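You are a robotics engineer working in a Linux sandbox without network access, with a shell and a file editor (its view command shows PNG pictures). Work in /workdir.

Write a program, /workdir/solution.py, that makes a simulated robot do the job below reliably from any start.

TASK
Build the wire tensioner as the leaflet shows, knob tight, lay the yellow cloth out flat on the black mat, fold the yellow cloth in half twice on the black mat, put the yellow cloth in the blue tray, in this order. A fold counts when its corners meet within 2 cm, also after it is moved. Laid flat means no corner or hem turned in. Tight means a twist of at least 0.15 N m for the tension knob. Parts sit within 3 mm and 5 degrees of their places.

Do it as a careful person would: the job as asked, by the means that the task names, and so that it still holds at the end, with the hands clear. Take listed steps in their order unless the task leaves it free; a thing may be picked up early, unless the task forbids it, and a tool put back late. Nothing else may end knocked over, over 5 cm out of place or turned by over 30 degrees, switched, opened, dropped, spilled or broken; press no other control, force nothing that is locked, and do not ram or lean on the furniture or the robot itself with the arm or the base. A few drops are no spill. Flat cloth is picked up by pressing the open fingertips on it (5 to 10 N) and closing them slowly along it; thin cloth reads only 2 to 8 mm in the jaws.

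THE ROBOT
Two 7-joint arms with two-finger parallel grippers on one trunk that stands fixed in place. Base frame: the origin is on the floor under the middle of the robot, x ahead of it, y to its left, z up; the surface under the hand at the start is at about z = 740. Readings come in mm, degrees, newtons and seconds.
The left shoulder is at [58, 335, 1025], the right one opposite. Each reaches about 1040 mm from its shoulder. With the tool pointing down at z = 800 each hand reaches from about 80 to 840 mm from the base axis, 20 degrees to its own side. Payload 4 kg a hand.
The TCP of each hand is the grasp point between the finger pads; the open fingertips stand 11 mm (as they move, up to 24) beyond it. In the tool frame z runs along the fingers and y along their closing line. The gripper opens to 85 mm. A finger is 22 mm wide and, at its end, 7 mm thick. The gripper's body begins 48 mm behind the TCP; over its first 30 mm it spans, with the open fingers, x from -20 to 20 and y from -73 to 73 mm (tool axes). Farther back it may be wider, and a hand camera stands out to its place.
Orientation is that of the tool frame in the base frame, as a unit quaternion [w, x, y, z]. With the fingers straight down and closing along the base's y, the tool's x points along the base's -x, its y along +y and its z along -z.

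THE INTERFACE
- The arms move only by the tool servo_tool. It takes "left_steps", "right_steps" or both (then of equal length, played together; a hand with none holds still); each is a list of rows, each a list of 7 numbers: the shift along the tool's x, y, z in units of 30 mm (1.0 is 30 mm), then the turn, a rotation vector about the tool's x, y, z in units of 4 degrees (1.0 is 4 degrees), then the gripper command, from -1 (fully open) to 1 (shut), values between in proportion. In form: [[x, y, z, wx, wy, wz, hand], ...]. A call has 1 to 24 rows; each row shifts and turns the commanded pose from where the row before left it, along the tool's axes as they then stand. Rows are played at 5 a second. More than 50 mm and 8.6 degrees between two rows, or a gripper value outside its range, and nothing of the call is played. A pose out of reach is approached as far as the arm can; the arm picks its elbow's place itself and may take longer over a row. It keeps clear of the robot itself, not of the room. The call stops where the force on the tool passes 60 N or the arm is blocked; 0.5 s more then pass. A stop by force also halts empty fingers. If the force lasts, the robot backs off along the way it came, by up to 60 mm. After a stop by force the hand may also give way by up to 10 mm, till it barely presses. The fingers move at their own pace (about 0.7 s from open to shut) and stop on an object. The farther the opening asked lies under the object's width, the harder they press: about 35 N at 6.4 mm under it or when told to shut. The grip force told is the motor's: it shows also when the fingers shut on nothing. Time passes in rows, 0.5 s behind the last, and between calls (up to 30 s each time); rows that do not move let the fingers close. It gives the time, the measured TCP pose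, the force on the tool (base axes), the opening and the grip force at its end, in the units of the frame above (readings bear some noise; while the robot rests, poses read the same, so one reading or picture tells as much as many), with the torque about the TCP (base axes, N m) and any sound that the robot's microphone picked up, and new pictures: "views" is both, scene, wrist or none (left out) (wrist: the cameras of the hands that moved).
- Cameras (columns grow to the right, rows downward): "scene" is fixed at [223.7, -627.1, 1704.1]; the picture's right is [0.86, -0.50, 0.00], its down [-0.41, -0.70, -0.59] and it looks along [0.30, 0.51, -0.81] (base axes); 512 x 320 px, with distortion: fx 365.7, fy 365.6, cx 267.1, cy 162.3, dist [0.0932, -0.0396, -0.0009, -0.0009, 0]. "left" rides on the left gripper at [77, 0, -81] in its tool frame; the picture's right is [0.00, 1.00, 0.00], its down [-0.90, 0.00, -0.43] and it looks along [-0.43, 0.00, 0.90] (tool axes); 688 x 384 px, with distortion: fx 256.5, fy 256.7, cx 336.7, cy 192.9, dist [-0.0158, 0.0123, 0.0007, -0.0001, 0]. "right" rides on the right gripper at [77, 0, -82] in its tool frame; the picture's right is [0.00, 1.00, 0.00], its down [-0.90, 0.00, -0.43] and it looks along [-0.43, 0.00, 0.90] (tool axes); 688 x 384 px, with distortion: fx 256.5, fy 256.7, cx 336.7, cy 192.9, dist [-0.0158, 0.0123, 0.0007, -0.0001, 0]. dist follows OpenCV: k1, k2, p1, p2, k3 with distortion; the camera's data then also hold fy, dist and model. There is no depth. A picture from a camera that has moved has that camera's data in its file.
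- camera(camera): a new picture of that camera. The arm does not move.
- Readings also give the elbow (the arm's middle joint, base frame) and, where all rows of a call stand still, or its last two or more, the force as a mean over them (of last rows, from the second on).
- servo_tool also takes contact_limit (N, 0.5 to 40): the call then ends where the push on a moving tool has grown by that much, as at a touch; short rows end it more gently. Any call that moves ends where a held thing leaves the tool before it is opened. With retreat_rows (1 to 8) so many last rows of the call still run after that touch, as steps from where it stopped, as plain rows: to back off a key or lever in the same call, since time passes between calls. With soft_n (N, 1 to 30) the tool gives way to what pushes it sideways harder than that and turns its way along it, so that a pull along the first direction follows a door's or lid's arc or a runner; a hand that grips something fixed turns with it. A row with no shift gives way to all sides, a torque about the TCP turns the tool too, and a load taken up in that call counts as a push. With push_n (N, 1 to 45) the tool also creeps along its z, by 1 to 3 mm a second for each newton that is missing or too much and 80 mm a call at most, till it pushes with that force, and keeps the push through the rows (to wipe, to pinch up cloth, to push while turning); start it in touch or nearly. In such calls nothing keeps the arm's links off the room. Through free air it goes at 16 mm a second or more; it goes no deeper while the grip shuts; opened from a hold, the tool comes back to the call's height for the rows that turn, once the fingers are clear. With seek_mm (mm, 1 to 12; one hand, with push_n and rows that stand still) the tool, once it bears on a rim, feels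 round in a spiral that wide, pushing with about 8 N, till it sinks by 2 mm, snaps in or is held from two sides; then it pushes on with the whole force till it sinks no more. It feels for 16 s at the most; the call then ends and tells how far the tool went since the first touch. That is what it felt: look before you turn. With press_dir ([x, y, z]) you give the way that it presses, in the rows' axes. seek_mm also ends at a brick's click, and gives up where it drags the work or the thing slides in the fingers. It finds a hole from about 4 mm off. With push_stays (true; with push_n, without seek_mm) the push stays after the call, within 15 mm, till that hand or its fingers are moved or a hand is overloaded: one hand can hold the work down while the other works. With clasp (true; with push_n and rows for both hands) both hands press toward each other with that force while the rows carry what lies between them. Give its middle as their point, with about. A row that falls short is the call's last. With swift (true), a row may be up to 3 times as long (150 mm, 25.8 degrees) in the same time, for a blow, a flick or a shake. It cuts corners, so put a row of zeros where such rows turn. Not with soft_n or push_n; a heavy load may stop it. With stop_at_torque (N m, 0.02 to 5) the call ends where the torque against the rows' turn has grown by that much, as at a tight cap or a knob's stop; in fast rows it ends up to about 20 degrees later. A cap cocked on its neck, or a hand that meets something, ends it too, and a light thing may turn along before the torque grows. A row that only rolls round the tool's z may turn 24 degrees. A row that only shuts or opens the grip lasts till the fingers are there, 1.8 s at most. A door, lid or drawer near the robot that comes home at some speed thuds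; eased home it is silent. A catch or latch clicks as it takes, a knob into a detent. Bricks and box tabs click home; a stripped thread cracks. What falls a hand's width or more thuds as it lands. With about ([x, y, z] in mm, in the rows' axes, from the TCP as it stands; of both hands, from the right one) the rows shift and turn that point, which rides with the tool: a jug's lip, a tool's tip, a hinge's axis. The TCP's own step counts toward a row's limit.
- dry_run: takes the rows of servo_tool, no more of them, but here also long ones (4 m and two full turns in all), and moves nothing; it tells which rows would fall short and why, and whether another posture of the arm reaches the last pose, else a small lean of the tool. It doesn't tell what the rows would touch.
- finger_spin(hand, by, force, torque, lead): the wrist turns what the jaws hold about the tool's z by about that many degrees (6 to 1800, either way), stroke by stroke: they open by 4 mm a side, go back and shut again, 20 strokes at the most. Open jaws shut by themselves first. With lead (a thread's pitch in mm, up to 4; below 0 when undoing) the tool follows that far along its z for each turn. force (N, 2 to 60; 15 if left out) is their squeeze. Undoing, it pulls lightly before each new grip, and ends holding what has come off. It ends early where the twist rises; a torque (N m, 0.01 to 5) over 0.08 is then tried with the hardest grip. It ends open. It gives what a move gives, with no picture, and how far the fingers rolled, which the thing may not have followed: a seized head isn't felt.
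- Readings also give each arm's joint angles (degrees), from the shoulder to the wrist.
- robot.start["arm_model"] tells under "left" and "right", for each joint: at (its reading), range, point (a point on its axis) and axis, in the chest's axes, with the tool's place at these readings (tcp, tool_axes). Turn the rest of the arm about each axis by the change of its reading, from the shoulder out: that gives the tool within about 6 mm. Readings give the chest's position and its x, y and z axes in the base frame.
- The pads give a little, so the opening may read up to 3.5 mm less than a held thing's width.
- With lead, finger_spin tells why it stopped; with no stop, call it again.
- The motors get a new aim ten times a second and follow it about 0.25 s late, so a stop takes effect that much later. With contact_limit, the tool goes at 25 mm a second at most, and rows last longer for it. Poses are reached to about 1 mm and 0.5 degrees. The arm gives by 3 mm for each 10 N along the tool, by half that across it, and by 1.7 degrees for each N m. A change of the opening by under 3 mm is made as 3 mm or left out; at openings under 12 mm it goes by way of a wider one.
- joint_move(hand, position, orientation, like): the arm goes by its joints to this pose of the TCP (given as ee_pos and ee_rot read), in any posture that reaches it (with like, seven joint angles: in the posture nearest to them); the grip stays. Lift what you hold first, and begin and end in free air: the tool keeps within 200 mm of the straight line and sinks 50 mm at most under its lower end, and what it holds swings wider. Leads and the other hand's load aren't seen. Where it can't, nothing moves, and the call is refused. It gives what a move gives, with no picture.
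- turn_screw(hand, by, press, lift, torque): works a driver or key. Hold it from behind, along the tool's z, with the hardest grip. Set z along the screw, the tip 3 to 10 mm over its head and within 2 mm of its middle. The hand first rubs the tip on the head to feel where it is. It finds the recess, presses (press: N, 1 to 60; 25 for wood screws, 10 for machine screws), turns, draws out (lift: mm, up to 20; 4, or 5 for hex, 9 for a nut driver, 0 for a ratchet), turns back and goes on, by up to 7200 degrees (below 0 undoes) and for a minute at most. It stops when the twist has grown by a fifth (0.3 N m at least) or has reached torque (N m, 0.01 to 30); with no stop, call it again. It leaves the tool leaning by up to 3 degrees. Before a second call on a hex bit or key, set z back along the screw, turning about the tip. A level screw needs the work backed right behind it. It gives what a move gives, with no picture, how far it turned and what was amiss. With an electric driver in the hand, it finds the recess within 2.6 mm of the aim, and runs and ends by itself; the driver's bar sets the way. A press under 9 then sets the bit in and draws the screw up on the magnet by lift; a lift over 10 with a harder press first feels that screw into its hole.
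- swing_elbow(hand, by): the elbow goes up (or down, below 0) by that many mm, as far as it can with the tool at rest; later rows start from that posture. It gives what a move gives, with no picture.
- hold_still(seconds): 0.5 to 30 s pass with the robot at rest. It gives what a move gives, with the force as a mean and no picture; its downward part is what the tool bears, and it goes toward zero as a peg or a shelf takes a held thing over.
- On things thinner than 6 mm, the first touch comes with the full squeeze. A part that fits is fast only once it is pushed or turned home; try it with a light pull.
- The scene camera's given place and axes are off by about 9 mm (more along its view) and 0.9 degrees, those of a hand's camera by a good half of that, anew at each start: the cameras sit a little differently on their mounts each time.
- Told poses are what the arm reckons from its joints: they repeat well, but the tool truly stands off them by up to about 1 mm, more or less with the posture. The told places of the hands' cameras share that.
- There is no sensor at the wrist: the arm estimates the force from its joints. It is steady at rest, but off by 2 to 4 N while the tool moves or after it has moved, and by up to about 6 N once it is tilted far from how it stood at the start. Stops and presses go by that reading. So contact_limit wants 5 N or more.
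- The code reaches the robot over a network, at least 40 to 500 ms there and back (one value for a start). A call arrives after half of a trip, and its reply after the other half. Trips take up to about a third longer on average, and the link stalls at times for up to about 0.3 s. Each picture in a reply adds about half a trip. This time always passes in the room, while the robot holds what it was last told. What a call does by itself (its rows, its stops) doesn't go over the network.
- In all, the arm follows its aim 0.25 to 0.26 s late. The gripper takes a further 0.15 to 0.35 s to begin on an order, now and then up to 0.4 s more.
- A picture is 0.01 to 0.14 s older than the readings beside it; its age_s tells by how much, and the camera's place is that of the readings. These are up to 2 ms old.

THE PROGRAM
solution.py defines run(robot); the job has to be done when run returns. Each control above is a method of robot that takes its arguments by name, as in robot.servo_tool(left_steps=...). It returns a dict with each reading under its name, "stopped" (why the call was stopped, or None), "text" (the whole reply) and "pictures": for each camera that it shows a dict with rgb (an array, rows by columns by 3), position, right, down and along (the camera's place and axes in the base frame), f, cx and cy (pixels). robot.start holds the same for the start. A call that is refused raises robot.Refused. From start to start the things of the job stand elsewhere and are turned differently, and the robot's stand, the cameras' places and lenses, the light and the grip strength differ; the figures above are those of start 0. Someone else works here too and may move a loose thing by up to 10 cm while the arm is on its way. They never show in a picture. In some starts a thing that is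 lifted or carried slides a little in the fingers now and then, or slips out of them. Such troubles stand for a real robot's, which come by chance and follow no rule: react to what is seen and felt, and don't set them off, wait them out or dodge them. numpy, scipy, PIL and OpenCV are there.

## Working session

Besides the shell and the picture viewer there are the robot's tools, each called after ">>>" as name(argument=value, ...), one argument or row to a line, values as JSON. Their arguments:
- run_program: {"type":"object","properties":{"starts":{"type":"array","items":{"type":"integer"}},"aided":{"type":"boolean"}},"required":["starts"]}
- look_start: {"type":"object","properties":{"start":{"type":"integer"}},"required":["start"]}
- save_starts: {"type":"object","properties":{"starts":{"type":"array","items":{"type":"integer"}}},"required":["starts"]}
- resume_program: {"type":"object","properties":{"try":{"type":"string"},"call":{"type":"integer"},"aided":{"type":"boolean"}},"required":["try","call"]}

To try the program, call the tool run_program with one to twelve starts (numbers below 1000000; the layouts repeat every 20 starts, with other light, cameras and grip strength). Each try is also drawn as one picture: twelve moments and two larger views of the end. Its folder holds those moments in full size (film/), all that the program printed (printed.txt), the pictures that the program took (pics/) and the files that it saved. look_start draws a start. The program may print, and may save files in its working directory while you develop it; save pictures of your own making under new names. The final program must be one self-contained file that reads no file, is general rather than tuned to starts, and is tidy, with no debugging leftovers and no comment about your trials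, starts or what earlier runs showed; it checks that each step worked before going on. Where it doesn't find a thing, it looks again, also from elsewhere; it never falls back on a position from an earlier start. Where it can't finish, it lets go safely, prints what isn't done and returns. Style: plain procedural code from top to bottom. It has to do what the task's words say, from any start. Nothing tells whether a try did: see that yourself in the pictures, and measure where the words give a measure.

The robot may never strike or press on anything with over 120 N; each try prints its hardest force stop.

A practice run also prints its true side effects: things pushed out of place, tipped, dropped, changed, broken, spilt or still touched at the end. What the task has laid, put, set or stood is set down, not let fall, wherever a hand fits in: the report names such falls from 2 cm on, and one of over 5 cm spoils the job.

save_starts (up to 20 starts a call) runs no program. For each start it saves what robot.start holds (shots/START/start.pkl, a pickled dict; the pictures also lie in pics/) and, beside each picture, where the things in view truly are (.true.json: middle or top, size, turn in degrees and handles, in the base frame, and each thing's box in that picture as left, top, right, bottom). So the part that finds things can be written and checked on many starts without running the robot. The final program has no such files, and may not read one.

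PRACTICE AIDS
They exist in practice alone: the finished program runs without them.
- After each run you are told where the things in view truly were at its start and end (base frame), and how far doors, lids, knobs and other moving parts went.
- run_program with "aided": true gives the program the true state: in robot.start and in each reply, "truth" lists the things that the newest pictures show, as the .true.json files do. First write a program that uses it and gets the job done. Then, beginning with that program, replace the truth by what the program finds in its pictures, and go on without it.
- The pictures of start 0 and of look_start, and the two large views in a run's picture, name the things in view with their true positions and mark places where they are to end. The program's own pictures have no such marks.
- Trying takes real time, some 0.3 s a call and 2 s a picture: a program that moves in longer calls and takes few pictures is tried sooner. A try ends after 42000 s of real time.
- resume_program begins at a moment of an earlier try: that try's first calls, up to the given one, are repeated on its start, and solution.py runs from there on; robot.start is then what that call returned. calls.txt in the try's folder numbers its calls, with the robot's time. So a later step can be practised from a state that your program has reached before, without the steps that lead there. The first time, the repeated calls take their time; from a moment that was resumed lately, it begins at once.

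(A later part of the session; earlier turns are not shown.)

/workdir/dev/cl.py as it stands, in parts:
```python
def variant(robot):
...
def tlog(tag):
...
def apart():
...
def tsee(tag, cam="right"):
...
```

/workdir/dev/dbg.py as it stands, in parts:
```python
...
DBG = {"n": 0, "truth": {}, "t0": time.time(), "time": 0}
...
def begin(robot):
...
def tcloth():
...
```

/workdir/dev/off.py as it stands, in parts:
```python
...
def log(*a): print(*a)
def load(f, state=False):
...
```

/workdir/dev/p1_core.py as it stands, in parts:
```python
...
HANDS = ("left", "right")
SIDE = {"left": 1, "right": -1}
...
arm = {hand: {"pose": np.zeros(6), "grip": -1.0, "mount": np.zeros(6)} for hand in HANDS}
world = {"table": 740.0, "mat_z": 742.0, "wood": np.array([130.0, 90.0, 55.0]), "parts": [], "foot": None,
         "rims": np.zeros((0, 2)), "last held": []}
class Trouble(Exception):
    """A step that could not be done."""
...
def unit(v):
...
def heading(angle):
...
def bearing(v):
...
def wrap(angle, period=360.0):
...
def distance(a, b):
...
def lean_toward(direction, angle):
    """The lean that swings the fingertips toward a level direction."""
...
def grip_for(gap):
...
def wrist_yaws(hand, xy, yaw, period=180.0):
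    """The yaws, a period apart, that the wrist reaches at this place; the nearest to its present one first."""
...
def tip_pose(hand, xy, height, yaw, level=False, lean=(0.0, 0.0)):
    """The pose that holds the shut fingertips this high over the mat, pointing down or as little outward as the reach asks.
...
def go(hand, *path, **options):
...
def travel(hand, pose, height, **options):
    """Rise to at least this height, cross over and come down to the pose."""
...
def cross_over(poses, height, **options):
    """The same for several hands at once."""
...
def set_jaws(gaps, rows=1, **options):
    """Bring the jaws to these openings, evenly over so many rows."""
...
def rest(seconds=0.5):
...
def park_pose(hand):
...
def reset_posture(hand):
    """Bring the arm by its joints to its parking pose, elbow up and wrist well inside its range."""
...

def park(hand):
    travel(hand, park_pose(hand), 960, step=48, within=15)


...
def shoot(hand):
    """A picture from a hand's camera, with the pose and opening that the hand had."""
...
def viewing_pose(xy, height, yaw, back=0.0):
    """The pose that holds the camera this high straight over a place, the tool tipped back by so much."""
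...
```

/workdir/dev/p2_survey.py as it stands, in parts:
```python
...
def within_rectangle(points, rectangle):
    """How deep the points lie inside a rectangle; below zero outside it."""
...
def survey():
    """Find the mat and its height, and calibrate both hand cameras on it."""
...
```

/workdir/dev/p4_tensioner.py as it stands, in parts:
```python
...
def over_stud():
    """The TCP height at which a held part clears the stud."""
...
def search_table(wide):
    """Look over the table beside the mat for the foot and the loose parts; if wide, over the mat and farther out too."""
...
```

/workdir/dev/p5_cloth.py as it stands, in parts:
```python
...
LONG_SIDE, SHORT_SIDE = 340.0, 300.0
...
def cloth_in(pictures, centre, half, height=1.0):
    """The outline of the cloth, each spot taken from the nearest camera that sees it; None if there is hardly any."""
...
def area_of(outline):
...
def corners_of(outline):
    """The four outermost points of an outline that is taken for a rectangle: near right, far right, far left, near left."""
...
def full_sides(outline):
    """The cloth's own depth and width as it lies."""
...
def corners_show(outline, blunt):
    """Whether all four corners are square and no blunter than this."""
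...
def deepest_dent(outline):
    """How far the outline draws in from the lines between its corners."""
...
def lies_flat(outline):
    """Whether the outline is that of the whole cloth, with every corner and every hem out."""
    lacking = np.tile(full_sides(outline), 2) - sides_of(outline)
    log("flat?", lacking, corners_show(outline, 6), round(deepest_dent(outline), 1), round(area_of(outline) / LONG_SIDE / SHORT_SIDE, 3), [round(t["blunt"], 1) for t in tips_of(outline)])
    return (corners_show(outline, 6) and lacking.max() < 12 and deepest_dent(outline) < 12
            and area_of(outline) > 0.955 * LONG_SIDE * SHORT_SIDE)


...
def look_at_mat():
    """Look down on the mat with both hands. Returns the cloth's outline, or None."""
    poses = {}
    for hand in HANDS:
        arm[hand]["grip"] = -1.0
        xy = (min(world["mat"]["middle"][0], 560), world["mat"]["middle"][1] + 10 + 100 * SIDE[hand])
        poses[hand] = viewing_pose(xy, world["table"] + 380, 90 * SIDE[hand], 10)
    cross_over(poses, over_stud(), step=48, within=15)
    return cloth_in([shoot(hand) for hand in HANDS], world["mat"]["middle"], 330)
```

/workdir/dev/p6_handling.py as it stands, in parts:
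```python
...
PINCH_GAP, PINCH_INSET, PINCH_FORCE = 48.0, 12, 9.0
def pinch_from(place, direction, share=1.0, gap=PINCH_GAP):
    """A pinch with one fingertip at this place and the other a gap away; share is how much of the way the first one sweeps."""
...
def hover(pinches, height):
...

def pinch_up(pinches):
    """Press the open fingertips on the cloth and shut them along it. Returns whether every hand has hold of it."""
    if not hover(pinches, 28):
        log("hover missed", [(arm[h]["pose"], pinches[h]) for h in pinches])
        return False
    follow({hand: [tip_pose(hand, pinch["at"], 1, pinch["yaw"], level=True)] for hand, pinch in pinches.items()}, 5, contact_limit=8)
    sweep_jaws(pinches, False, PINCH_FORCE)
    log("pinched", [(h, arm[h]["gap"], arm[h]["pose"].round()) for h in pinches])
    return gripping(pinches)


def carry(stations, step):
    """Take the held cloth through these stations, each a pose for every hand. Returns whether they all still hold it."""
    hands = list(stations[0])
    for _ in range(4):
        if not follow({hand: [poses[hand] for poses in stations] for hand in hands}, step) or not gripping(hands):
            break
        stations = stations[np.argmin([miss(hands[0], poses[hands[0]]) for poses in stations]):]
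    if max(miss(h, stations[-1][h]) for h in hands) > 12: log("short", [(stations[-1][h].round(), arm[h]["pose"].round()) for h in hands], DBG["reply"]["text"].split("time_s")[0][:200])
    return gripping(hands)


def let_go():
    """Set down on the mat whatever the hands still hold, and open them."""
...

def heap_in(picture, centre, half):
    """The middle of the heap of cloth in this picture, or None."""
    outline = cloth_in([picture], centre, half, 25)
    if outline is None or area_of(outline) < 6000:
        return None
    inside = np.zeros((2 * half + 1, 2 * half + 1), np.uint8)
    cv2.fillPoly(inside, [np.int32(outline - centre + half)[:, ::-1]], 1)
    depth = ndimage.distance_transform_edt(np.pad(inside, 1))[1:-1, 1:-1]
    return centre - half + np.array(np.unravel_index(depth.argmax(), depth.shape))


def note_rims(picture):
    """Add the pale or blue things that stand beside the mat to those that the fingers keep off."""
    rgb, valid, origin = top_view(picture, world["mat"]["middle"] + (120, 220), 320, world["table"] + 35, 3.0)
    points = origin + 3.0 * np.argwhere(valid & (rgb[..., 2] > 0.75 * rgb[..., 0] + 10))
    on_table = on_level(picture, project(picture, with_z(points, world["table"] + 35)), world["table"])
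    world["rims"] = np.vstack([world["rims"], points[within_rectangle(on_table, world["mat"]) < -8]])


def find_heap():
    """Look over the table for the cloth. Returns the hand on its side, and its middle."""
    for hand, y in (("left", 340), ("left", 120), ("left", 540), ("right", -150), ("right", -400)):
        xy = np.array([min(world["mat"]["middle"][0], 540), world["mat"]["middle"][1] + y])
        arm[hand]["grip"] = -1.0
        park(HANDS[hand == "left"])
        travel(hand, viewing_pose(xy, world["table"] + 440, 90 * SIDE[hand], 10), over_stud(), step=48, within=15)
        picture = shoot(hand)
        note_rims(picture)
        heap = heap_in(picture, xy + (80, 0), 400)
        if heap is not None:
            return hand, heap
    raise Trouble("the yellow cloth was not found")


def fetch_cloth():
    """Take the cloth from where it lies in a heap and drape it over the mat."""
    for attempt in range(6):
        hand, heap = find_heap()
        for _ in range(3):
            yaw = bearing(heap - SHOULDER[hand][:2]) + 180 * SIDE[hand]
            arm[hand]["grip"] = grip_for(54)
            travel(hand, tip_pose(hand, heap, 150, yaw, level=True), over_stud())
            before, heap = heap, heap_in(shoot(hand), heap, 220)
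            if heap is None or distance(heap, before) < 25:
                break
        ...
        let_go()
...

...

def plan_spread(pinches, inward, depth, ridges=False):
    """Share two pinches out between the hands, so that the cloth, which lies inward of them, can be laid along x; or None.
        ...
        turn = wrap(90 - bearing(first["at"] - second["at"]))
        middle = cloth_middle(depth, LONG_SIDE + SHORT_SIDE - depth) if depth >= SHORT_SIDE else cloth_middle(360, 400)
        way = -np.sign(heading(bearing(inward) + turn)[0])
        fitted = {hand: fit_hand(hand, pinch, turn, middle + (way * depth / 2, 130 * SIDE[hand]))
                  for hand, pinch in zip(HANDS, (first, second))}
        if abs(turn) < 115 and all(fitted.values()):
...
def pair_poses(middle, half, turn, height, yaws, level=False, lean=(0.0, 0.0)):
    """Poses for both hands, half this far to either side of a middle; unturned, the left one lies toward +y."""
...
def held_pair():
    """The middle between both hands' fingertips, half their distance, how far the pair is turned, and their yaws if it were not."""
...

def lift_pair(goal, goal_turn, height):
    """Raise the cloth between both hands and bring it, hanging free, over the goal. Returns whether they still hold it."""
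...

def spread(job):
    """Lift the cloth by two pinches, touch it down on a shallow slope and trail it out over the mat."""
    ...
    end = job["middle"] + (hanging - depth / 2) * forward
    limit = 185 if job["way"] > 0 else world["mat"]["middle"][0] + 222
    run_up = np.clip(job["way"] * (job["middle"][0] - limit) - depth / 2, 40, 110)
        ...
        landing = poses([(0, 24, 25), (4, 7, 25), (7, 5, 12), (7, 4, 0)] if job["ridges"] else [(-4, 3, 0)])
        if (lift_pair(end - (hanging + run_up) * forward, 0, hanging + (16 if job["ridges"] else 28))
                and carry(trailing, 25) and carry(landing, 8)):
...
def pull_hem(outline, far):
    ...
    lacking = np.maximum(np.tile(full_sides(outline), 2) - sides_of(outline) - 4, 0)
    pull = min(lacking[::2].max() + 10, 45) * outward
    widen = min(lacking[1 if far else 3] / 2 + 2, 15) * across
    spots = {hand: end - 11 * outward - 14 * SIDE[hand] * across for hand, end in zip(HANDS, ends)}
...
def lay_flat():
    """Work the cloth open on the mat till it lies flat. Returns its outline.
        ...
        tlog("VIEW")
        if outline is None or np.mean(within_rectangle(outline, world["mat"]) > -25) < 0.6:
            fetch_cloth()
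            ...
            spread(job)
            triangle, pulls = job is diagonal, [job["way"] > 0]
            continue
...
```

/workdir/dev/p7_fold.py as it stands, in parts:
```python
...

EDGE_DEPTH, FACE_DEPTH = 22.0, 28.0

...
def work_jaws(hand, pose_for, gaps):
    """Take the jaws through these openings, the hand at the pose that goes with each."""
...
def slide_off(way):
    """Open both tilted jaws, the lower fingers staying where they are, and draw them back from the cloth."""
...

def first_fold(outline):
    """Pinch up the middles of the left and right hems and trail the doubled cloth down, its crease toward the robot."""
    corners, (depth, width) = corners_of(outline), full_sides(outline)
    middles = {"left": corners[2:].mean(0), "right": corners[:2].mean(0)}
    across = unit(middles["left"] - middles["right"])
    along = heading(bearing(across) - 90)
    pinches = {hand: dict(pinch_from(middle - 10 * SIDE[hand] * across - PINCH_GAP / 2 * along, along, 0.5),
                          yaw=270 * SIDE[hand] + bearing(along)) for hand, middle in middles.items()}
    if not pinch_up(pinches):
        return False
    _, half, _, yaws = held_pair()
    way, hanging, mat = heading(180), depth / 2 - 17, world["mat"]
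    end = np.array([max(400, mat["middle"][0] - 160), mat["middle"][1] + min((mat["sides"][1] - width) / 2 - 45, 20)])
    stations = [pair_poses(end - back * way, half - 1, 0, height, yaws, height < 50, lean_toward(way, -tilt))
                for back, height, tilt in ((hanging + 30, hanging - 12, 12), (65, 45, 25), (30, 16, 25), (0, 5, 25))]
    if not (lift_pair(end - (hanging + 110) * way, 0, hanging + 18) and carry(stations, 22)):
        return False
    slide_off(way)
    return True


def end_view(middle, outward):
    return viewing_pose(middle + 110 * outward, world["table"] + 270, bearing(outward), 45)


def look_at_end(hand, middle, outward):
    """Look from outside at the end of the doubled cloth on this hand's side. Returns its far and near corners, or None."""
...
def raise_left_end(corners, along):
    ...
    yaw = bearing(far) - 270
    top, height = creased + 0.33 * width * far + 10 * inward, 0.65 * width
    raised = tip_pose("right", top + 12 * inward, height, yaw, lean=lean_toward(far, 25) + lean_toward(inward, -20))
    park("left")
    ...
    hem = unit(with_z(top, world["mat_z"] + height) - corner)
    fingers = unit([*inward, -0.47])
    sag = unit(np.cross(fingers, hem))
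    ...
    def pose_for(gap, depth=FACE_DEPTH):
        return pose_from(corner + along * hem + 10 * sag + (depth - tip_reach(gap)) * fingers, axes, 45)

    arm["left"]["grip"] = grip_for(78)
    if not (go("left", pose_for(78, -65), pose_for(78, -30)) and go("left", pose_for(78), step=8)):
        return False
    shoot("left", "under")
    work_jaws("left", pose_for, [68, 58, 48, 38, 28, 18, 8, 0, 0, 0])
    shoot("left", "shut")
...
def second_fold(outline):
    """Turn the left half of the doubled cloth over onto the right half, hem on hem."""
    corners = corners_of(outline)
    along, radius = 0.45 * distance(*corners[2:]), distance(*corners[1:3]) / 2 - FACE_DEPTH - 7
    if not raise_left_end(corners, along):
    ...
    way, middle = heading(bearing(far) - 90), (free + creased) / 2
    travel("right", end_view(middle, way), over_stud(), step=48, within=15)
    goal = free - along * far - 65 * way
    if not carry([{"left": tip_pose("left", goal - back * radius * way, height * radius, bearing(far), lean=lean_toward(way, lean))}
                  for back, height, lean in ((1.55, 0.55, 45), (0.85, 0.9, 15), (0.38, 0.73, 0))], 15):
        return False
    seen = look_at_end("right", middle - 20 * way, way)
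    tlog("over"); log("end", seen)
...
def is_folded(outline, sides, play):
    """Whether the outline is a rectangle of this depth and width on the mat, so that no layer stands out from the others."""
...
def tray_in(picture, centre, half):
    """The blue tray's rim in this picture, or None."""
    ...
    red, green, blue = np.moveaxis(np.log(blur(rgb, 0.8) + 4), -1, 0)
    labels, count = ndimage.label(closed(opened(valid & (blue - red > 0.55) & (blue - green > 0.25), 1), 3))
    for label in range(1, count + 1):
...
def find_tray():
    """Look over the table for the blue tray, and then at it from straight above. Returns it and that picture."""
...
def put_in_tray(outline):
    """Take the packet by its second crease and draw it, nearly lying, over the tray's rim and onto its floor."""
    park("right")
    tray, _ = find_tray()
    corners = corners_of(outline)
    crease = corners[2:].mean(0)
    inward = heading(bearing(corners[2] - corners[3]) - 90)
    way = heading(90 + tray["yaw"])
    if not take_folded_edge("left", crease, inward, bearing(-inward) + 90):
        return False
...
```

```bash
cd /workdir/dev && sed -n 1,38p p4_tensioner.py; sed -n 135,160p p2_survey.py; cat c17.py | head -3 >/dev/null; python3 - <<'E'
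exec(open('/workdir/dev/off.py').read())
import json
for i in range(20):
    T={}
    for h in ('scene','left','right'):
        for x in json.load(open(f'/workdir/shots/{i}/pics/000_{h}.true.json'))['things']: T[x['name']]=x
    m=np.array(T['black mat']['centre'][:2]) if 'black mat' in T and 'centre' in T['black mat'] else None
    print(i,m,*[(k[:8],(np.array(v.get('centre',v.get('top',[0,0]))[:2])-m).round().astype(int).tolist(),v.get('yaw')) for k,v in T.items() if any(w in k for w in ('tub','tray','leaf','foot','base','tensioner'))])
E
```

```text
# ---------------------------------------------------------------- building the tensioner

def over_stud():
    """The TCP height at which a held part clears the stud."""
    return world["table"] + STUD_HEIGHT + 42


def remember(picture, centre, half):
    """Update the lists of loose parts and the foot's place from a picture."""
    seen = parts_in(picture, centre, half)
    world["foot"] = foot_in(picture, centre, half) or world["foot"]
    if world["foot"]:
        seen = [part for part in seen if distance(part["top"], world["foot"]["middle"]) > 30]
    world["parts"] = distinct(seen + world["parts"])
    return seen


def search_table(wide):
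    """Look over the table beside the mat for the foot and the loose parts; if wide, over the mat and farther out too."""
    spots = [(-90, -250), (90, -250), (90, -430), (-90, -430)]
    if wide:
        spots = [(0, 100), (0, -80)] + spots[:3] + [(60, -580), (-120, -580)] + spots[3:]
    world["parts"], tall = [], []
    arm["right"]["grip"] = -1.0
    for spot in spots:
        xy = world["mat"]["middle"] + spot
        travel("right", viewing_pose(xy, world["table"] + 330, -90, 15), over_stud() + 60, step=48, within=15)
        picture = shoot("right")
        remember(picture, xy + (0, -60), 300)
        rgb, valid, origin = top_view(picture, xy + (200, 0), 240, world["table"], 4.0)
        pale = valid & is_paper(rgb) & (rgb[..., 0] > rgb[..., 2])
        tall.append(origin + 4.0 * np.argwhere(opened(closed(pale, 3), 9))[::5])
    tall = np.vstack(tall)
    world["leaflet"] = tall[tall[:, 0] > world["mat"]["middle"][0] + 100]
    log("search", [(p["kind"], p["top"][:2].round().tolist(), round(p["score"], 2)) for p in world["parts"]], world["foot"], len(world["leaflet"]))

            go(hand, pose_at(world["mat"]["middle"] + (x, shift), world["table"] + height, yaw * SIDE[hand]))
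            pictures.append(shoot(hand))
        arm[hand]["mount"], spread = fit_mount(pictures)
        log("mount", hand, arm[hand]["mount"].round(2).tolist(), spread)
        if spread < 0.6:
            return
    raise Trouble("the %s hand's camera could not be checked against the mat" % hand)


def survey():
    """Find the mat and its height, and calibrate both hand cameras on it."""
    for hand in HANDS:
        reset_posture(hand)
    pictures = look_for_mat("left")
    world["mat_z"] = feel_surface("left", world["mat"]["middle"]) + 0.3
    world["table"] = world["mat_z"] - 2
    arm["left"]["grip"] = -1.0
    calibrate("left")
    world["mat"] = find_mat(pictures) or world["mat"]
    park("left")
    calibrate("right")
    log("mat", world["mat"], world["mat_z"])Traceback (most recent call last):
  File "<stdin>", line 8, in <module>
TypeError: unsupported operand type(s) for -: 'float' and 'NoneType'
```

```bash
cd /workdir/dev && python3 - <<'E'
import json,numpy as np
M=[(545,100),(445,50),(545,50),(595,50),(445,100),(445,0),(545,100),(595,50),(445,50),(445,-50),(545,100),(445,50),(495,50),(445,100),(595,0),(445,0),(445,0),(445,0),(495,100),(445,0)]
for i in range(20):
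    T={}
    for h in ('scene','left','right'):
        for x in json.load(open(f'/workdir/shots/{i}/pics/000_{h}.true.json'))['things']: T[x['name']]=x
    m=np.array(M[i])
    if i==0: print(list(T))
    print(i,m,*[(k[:8],(np.array(v.get('centre',v.get('top',[0,0]))[:2])-m).round().astype(int).tolist(),v.get('yaw')) for k,v in T.items() if any(w in k for w in ('tub','tray','leaf','foot','base','tensioner'))])
print([v for k,v in T.items() if 'leaf' in k])
E
```

```text
['tensioner foot', 'pressure disc', 'felt pad', 'buffer sleeve', 'thrust collar', 'tension knob', 'yellow cloth', 'black mat', 'tray', 'blue tray']
0 [545 100] ('tensione', [-147, -281], -71.0) ('tray', [-75, 371], -89.0) ('blue tra', [-75, 371], -89.0)
1 [445  50] ('tensione', [-43, -283], -157.0) ('tray', [-68, 367], -89.0) ('white tu', [147, 376], -90.0) ('tensione', [336, -342], -92.0) ('blue tra', [-68, 367], -89.0)
2 [545  50] ('tensione', [185, -402], -84.0) ('tray', [-72, 397], -84.0) ('blue tra', [-72, 397], -84.0) ('white tu', [175, 327], -79.0)
3 [595  50] ('tensione', [-105, -463], -176.0) ('tray', [-73, 348], -91.0) ('blue tra', [-73, 348], -91.0)
4 [445 100] ('tensione', [4, -251], -47.0) ('tray', [-94, 357], -91.0) ('blue tra', [-94, 357], -91.0) ('tensione', [355, -358], -87.0)
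5 [445   0] ('tensione', [-29, -389], -11.0) ('tray', [-79, 401], -83.0) ('tensione', [349, -417], -87.0)
6 [545 100] ('tensione', [-147, -308], -16.0) ('tray', [-71, 365], -96.0) ('blue tra', [-71, 365], -96.0) ('white tu', [161, 358], -95.0)
7 [595  50] ('tensione', [-109, -284], 132.0) ('tray', [-93, 358], -91.0) ('blue tra', [-93, 358], -91.0)
8 [445  50] ('tensione', [-146, -320], 57.0) ('tray', [-76, 353], -91.0) ('tensione', [346, -328], -96.0) ('blue tra', [-76, 353], -91.0)
9 [445 -50] ('tensione', [-138, -278], -114.0) ('tray', [-77, 365], -93.0) ('blue tra', [-77, 365], -93.0) ('white tu', [189, 337], -102.0)
10 [545 100] ('tensione', [-77, -250], -10.0) ('tray', [-68, 348], -89.0)
11 [445  50] ('tensione', [-68, -235], 1.0) ('tray', [-67, 381], -87.0) ('white tu', [242, 303], -95.0) ('tensione', [341, -403], -97.0) ('blue tra', [-67, 381], -87.0)
12 [495  50] ('tensione', [-84, -273], -16.0) ('tray', [-78, 367], -96.0) ('blue tra', [-78, 367], -96.0) ('white tu', [262, 316], -59.0)
13 [445 100] ('tensione', [106, -376], 122.0) ('tray', [-74, 349], -98.0) ('tensione', [335, -309], -99.0) ('blue tra', [-74, 349], -98.0)
14 [595   0] ('tensione', [-126, -342], -137.0) ('tray', [-69, 374], -86.0) ('blue tra', [-69, 374], -86.0)
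15 [445   0] ('tensione', [-134, -273], -67.0) ('tray', [-67, 378], -87.0) ('blue tra', [-67, 378], -87.0) ('tensione', [332, -443], -97.0)
16 [445   0] ('tensione', [-155, -242], -170.0) ('tray', [-87, 389], -95.0) ('white tu', [186, 364], -122.0) ('blue tra', [-87, 389], -95.0)
17 [445   0] ('tensione', [-141, -254], -117.0) ('tray', [-89, 356], -87.0) ('blue tra', [-89, 356], -87.0) ('tensione', [350, -451], -83.0) ('white tu', [186, 330], -90.0)
18 [495 100] ('tensione', [-125, -282], 68.0) ('tray', [-78, 384], -91.0) ('blue tra', [-78, 384], -91.0) ('white tu', [195, 331], -91.0)
19 [445   0] ('tensione', [-61, -288], -42.0) ('tray', [-77, 369], -86.0) ('tensione', [354, -282], -83.0) ('blue tra', [-77, 369], -86.0)
[{'name': 'tensioner leaflet', 'centre': [799.0, -282.0, 873.0], 'size': [420.0, 193.0, 265.0], 'yaw': -83.0, 'tilt': 0, 'foot_top_z': [740.0, 1005.0], 'box': [186, 238, 470, 388]}]
```

```bash
cd /workdir/dev && mkdir -p old/ctx8 && cp p*.py old/ctx8/ && python3 - <<'E'
import re
def sub(f,a,b):
    s=open(f).read(); assert s.count(a)==1,(f,a,s.count(a)); open(f,'w').write(s.replace(a,b))
def between(f,a,b,new):
    s=open(f).read(); i=s.index(a); j=s.index(b,i) if b else len(s); open(f,'w').write(s[:i]+new+s[j:])
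# --- posture
sub('p1_core.py','''def park(hand):
    travel(hand, park_pose(hand), 960, step=48, within=15)
''','''def contorted(hand):
    """Whether the wrist or the elbow has swung over to its other side."""
    joints = arm[hand]["joints"]
    return joints[5] < 20 or abs(joints[4]) > 80 or abs(joints[2]) > 100


def park(hand):
    if not travel(hand, park_pose(hand), 960, step=48, within=15) or contorted(hand):
        log("posture", hand, arm[hand]["joints"], arm[hand]["pose"])
        reset_posture(hand)
''')
sub('p5_cloth.py','''    cross_over(poses, over_stud(), step=48, within=15)
    return''','''    if not cross_over(poses, over_stud(), step=48, within=15) or any(map(contorted, HANDS)):
        for hand in HANDS:
            park(hand)
        cross_over(poses, over_stud(), step=48, within=15)
    return''')
sub('p5_cloth.py','''corners_show(outline, 6) and lacking.max() < 12 and deepest_dent(outline) < 12''','''corners_show(outline, 7) and lacking.max() < 12 and deepest_dent(outline) < 13''')
# --- fetch
sub('p6_handling.py','''def pinch_up(pinches):
    """Press the open fingertips on the cloth and shut them along it. Returns whether every hand has hold of it."""
    if not hover(pinches, 28):''','''def pinch_up(pinches, above=28):
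    """Press the open fingertips on the cloth and shut them along it. Returns whether every hand has hold of it."""
    if not hover(pinches, above):''')
between('p6_handling.py','def heap_in(','def note_rims(','''def heap_in(picture, centre, half):
    """The outline of the heap of cloth in this picture, or None."""
    outline = cloth_in([picture], centre, half, 20)
    return outline if outline is not None and area_of(outline) > 6000 else None


''')
sub('p6_handling.py','Returns the hand on its side, and its middle.','Returns the hand on its side, and its outline.')
between('p6_handling.py','def fetch_cloth(','def plan_spread(','''def corner_pinch(hand, heap, inset):
    """Look from straight above at the heap's near corner on the mat's side. Returns a pinch on it, or None."""
    which = 0 if hand == "left" else 3
    for _ in range(4):
        corner = corners_of(heap)[which]
        yaw = wrist_yaws(hand, corner, bearing(heap.mean(0) - corner) + 90 * SIDE[hand], 360.0) or [180 * SIDE[hand]]
        travel(hand, viewing_pose(corner, world["table"] + 270, yaw[0], 15), over_stud(), step=48, within=15)
        heap = heap_in(shoot(hand), corner, 300)
        if heap is None:
            return None
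        corners = corners_of(heap)
        if distance(corners[which], corner) < 20:
            inward = unit(corners[which - 2] - corners[which])
            pinch = pinch_from(corners[which] + inset * inward, inward, gap=38)
            return dict(pinch, yaw=yaw[0] + wrap(pinch["line"] + 90 - yaw[0], 180))
    return None


def fetch_cloth():
    """Pinch the heap by a corner and tow it out over the mat, so that the hems beside that corner come to lie straight."""
    for attempt in range(8):
        hand, heap = find_heap()
        pinch = corner_pinch(hand, heap, 20 + 7 * attempt)
        if pinch is None:
            continue
        if pinch_up({hand: pinch}, 60):
            start = pinch["at"]
            end = np.array([min(world["mat"]["middle"][0] + 20, 560), world["mat"]["middle"][1] - 150 * SIDE[hand]])
            turn = wrap(bearing(start - end) - pinch["line"])
            stations = ((0, 60), (0.12, TOW), (0.55, TOW), (0.9, 40), (1, 6))
            if carry([{hand: tip_pose(hand, start + share * (end - start), height, pinch["yaw"] + min(2 * share, 1) * turn)}
                      for share, height in stations], 25):
                set_jaws({hand: 50})
                return
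        let_go()
    raise Trouble("the yellow cloth could not be picked up")


def cloth_middle(depth, width, way):
    """Where the middle of a cloth this deep and wide should lie: on the mat, with room ahead of the hem that is held."""
    mat = world["mat"]
    play = np.maximum((mat["sides"] - (depth, width)) / 2 - 16, 0)
    wanted = (min(mat["middle"][0] + way * (150 - depth / 2), 560), max(mat["middle"][1] + 15, 30))
    return np.clip(wanted, mat["middle"] - play, mat["middle"] + play)


''')
sub('p6_handling.py','''        middle = cloth_middle(depth, LONG_SIDE + SHORT_SIDE - depth) if depth >= SHORT_SIDE else cloth_middle(360, 400)
        way = -np.sign(heading(bearing(inward) + turn)[0])
''','''        way = -np.sign(heading(bearing(inward) + turn)[0])
        middle = cloth_middle(depth, LONG_SIDE + SHORT_SIDE - depth, way) if depth >= SHORT_SIDE else cloth_middle(360, 400, 0)
''')
sub('p6_handling.py','limit = 185 if','limit = 175 if')
sub('p6_handling.py','''    pull = min(lacking[::2].max() + 10, 45) * outward
''','''    room = world["mat"]["sides"][0] / 2 - ((ends - world["mat"]["middle"]) @ outward).max()
    overhang = max(8 - within_rectangle(corners[[3, 0]] if far else corners[[2, 1]], world["mat"]).min(), 0)
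    pull = np.clip(lacking[::2].max() + 25 + overhang, 8, max(room - 10, 8)) * outward
''')
sub('p6_handling.py','> -25) < 0.6:','> -25) < 0.5:')
sub('p6_handling.py','triangle, pulls = job is diagonal, [job["way"] > 0]','triangle, pulls = job is diagonal, [job["way"] < 0, job["way"] > 0]')
sub('p6_handling.py','''log("short", [(stations[-1][h].round(), arm[h]["pose"].round()) for h in hands], DBG''','''log("short", [(stations[-1][h].round(), arm[h]["pose"].round(), arm[h]["joints"].round()) for h in hands], DBG''')
# --- fold 1
between('p7_fold.py','def first_fold(','def end_view(','''def first_fold(outline):
    """Pinch up the middles of the left and right hems and trail the doubled cloth down, its crease toward the robot."""
    corners, (depth, width) = corners_of(outline), full_sides(outline)
    middles = {"left": corners[2:].mean(0), "right": corners[:2].mean(0)}
    across = unit(middles["left"] - middles["right"])
    along = heading(bearing(across) - 90)
    pinches = {hand: dict(pinch_from(middle - 10 * SIDE[hand] * across - PINCH_GAP / 2 * along, along, 0.5),
                          yaw=90 * SIDE[hand] + bearing(along)) for hand, middle in middles.items()}
    if not pinch_up(pinches):
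        return False
    _, half, _, yaws = held_pair()
    way, hanging, (mat_x, mat_y) = heading(180 + STRIP_TURN), depth / 2 - 17, world["mat"]["middle"]
    right_end = min(max(mat_y - 190, world["foot"]["middle"][1] + 90), mat_y + 178 - width)
    end = np.array([max(430, mat_x - 150), right_end + width / 2])
    stations = [pair_poses(end - back * way, half + TAUT, STRIP_TURN, height, yaws, height < 50, lean_toward(way, -tilt))
                for back, height, tilt in ((hanging + 30, hanging - 12, 12), (65, 45, 25), (30, 16, 25), (0, 5, 25))]
    if not lift_pair(end - (hanging + 110) * way, STRIP_TURN, hanging + 18, TAUT):
        return False
    rest(); log("hanging", TAUT, [(arm[h]["force"], arm[h]["gap"]) for h in HANDS], held_pair()[1] - half); tsee("hang")
    if not carry(stations, 22):
        return False
    slide_off(way)
    return True


''')
between('p6_handling.py','def lift_pair(','def spread(','''def lift_pair(goal, goal_turn, height, taut):
    """Raise the cloth between both hands and bring it, hanging free, over the goal. Returns whether they still hold it."""
    middle, half, turn, yaws = held_pair()
    via = (middle + world["mat"]["middle"]) / 2 if distance(middle, goal) > 150 else middle
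    count, half = int(abs(goal_turn - turn) // 25) + 1, half + taut
    stations = [pair_poses((middle + via) / 2, half, turn, 0.45 * height, yaws), pair_poses(via, half, turn, height, yaws)]
    for share in np.arange(1, count + 1) / count:
        stations.append(pair_poses(via + share * (goal - via), half, turn + share * (goal_turn - turn), height, yaws))
    return carry(stations, 35)


''')
sub('p6_handling.py','hanging + (16 if job["ridges"] else 28))','hanging + (16 if job["ridges"] else 28), -1)')
sub('p7_fold.py','EDGE_DEPTH, FACE_DEPTH = 22.0, 28.0','EDGE_DEPTH, FACE_DEPTH, STRIP_TURN = 22.0, 28.0, 10.0')
# --- fold 2
sub('p7_fold.py','''    top, height = creased + 0.33 * width * far + 10 * inward, 0.65 * width
''','''    top, height = creased + 0.35 * width * far + 22 * inward, 122
''')
sub('p7_fold.py','fingers = unit([*inward, -0.47])','fingers = unit([*inward, -0.65])')
sub('p7_fold.py','corner + along * hem + 10 * sag +','corner + along * hem + 7 * sag +')
sub('p7_fold.py','''    arm["left"]["grip"] = grip_for(78)
    if not (go("left", pose_for(78, -65), pose_for(78, -30)) and go("left", pose_for(78), step=8)):
        return False
    shoot("left", "under")
    work_jaws("left", pose_for, [68, 58, 48, 38, 28, 18, 8, 0, 0, 0])''','''    arm["left"]["grip"] = grip_for(70)
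    if not (go("left", pose_for(70, -65), pose_for(70, -30)) and go("left", pose_for(70), step=8)):
        log("under missed", pose_for(70), arm["left"]["pose"], arm["left"]["joints"])
        return False
    shoot("left", "under")
    work_jaws("left", pose_for, [60, 50, 40, 30, 20, 10, 0, 0, 0])''')
sub('p7_fold.py','along, radius = 0.45 * distance(*corners[2:]), distance(*corners[1:3]) / 2 - FACE_DEPTH - 7','along, span = 0.47 * distance(*corners[2:]), distance(*corners[1:3]) - 2 * FACE_DEPTH')
sub('p7_fold.py','''    travel("right", end_view(middle, way), over_stud(), step=48, within=15)
    goal = free - along * far - 65 * way
    if not carry([{"left": tip_pose("left", goal - back * radius * way, height * radius, bearing(far), lean=lean_toward(way, lean))}
                  for back, height, lean in ((1.55, 0.55, 45), (0.85, 0.9, 15), (0.38, 0.73, 0))], 15):
        return False
''','''    park("right")
    goal = free - along * far - FACE_DEPTH * way
    for back, height, lean in FLIP:
        if not carry([{"left": tip_pose("left", goal - back * span * way, height, bearing(far), lean=lean_toward(way, lean))}], 15):
            return False
        shoot("left", "flip")
''')
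sub('p7_fold.py','(blue - red > 0.55) & (blue - green > 0.25)','(blue - red > 0.3) & (blue - green > 0.11)')
E
cat > c21.py <<'E'
def rel():
    c = tcloth()[0]; order = np.argsort(c[:, 2]); return (c[order] - c[order[0]]).round().astype(int).tolist()
def cloth_job():
    outline = lay_flat(); log("FLAT")
    depth, width = full_sides(outline)
    if not first_fold(outline): return log("FAIL fold1")
    outline = look_at_mat(); tlog("FOLD1"); ok = is_folded(outline, (depth / 2, width), (9, 16)); log("CHECK1", ok, TAUT, sorted(apart().values())[:2])
    if area_of(outline) > 0.62 * depth * width: return
    if not second_fold(outline): return log("FAIL fold2")
    outline = look_at_mat(); tlog("FOLD2"); ok = is_folded(outline, (depth / 2, width / 2 - 7), (14, 12)); log("CHECK2", ok, apart()["max"], rel())
    if not put_in_tray(outline): return log("FAIL tray")
    find_tray(); tlog("TRAY"); log("END", apart()["max"], rel())
def run(robot):
    global ROUNDS, TOW, TAUT, FLIP
    v = variant(robot)
    ROUNDS, TOW, TAUT = 14, (70, 130, 200)[v % 3], (2, 4, 7)[v // 3 % 3]
    FLIP = ((0.85, 60, 0), (0.68, 72, -30), (0.42, 98, -30), (0.24, 88, -15))
    begin(robot); log("DONE variant", TOW, TAUT); survey(); search_table(False); park("right")
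    try:
        fetch_cloth(); cloth_job()
    except Trouble as e: log("TROUBLE", e)
    let_go(); park("left"); park("right")
E
./mk.sh cl.py c21.py
python3 - <<'E'
exec(open('/workdir/dev/off.py').read())
for f in sorted(glob.glob('/workdir/runs/0[34][09]_start*/s*find_tray.png')):
    p=load(f,True); t=tray_in(p,p['position'][:2],360); T=p['truth'].get('blue tray',[{}])[0]
    print(f[14:40], t and (t['middle'].round(),t['sides'].round(),round(t['yaw'],1)), T.get('centre'),T.get('yaw'))
E
```

```text
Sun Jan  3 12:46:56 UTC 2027
039_start9/s013_l_find_tra (array([368., 314.]), array([241., 221.]), -3.5) [368.0, 315.0, 752.0] -93.0
039_start9/s019_l_find_tra (array([368., 314.]), array([241., 221.]), -3.6) [368.0, 315.0, 752.0] -93.0
040_start20/s049_l_find_tr (array([469., 470.]), array([241., 220.]), 1.3) [470.0, 471.0, 752.0] -89.0
040_start20/s050_l_find_tr (array([469., 470.]), array([240., 220.]), 1.2) [470.0, 471.0, 752.0] -89.0
040_start20/s051_l_find_tr (array([469., 470.]), array([242., 221.]), 1.3) [470.0, 471.0, 752.0] -89.0
040_start20/s052_l_find_tr (array([469., 470.]), array([240., 220.]), 1.0) [470.0, 471.0, 752.0] -89.0
040_start20/s053_l_find_tr (array([469., 469.]), array([240., 222.]), 1.4) [470.0, 471.0, 752.0] -89.0
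040_start20/s054_l_find_tr (array([469., 470.]), array([240., 220.]), 1.0) [470.0, 471.0, 752.0] -89.0
040_start20/s055_l_find_tr None [470.0, 471.0, 752.0] -89.0
040_start20/s056_l_find_tr None [470.0, 471.0, 752.0] -89.0
040_start34/s045_l_find_tr (array([527., 374.]), array([242., 222.]), 4.6) [526.0, 374.0, 752.0] -86.0
040_start34/s046_l_find_tr (array([527., 374.]), array([242., 222.]), 4.5) [526.0, 374.0, 752.0] -86.0
```

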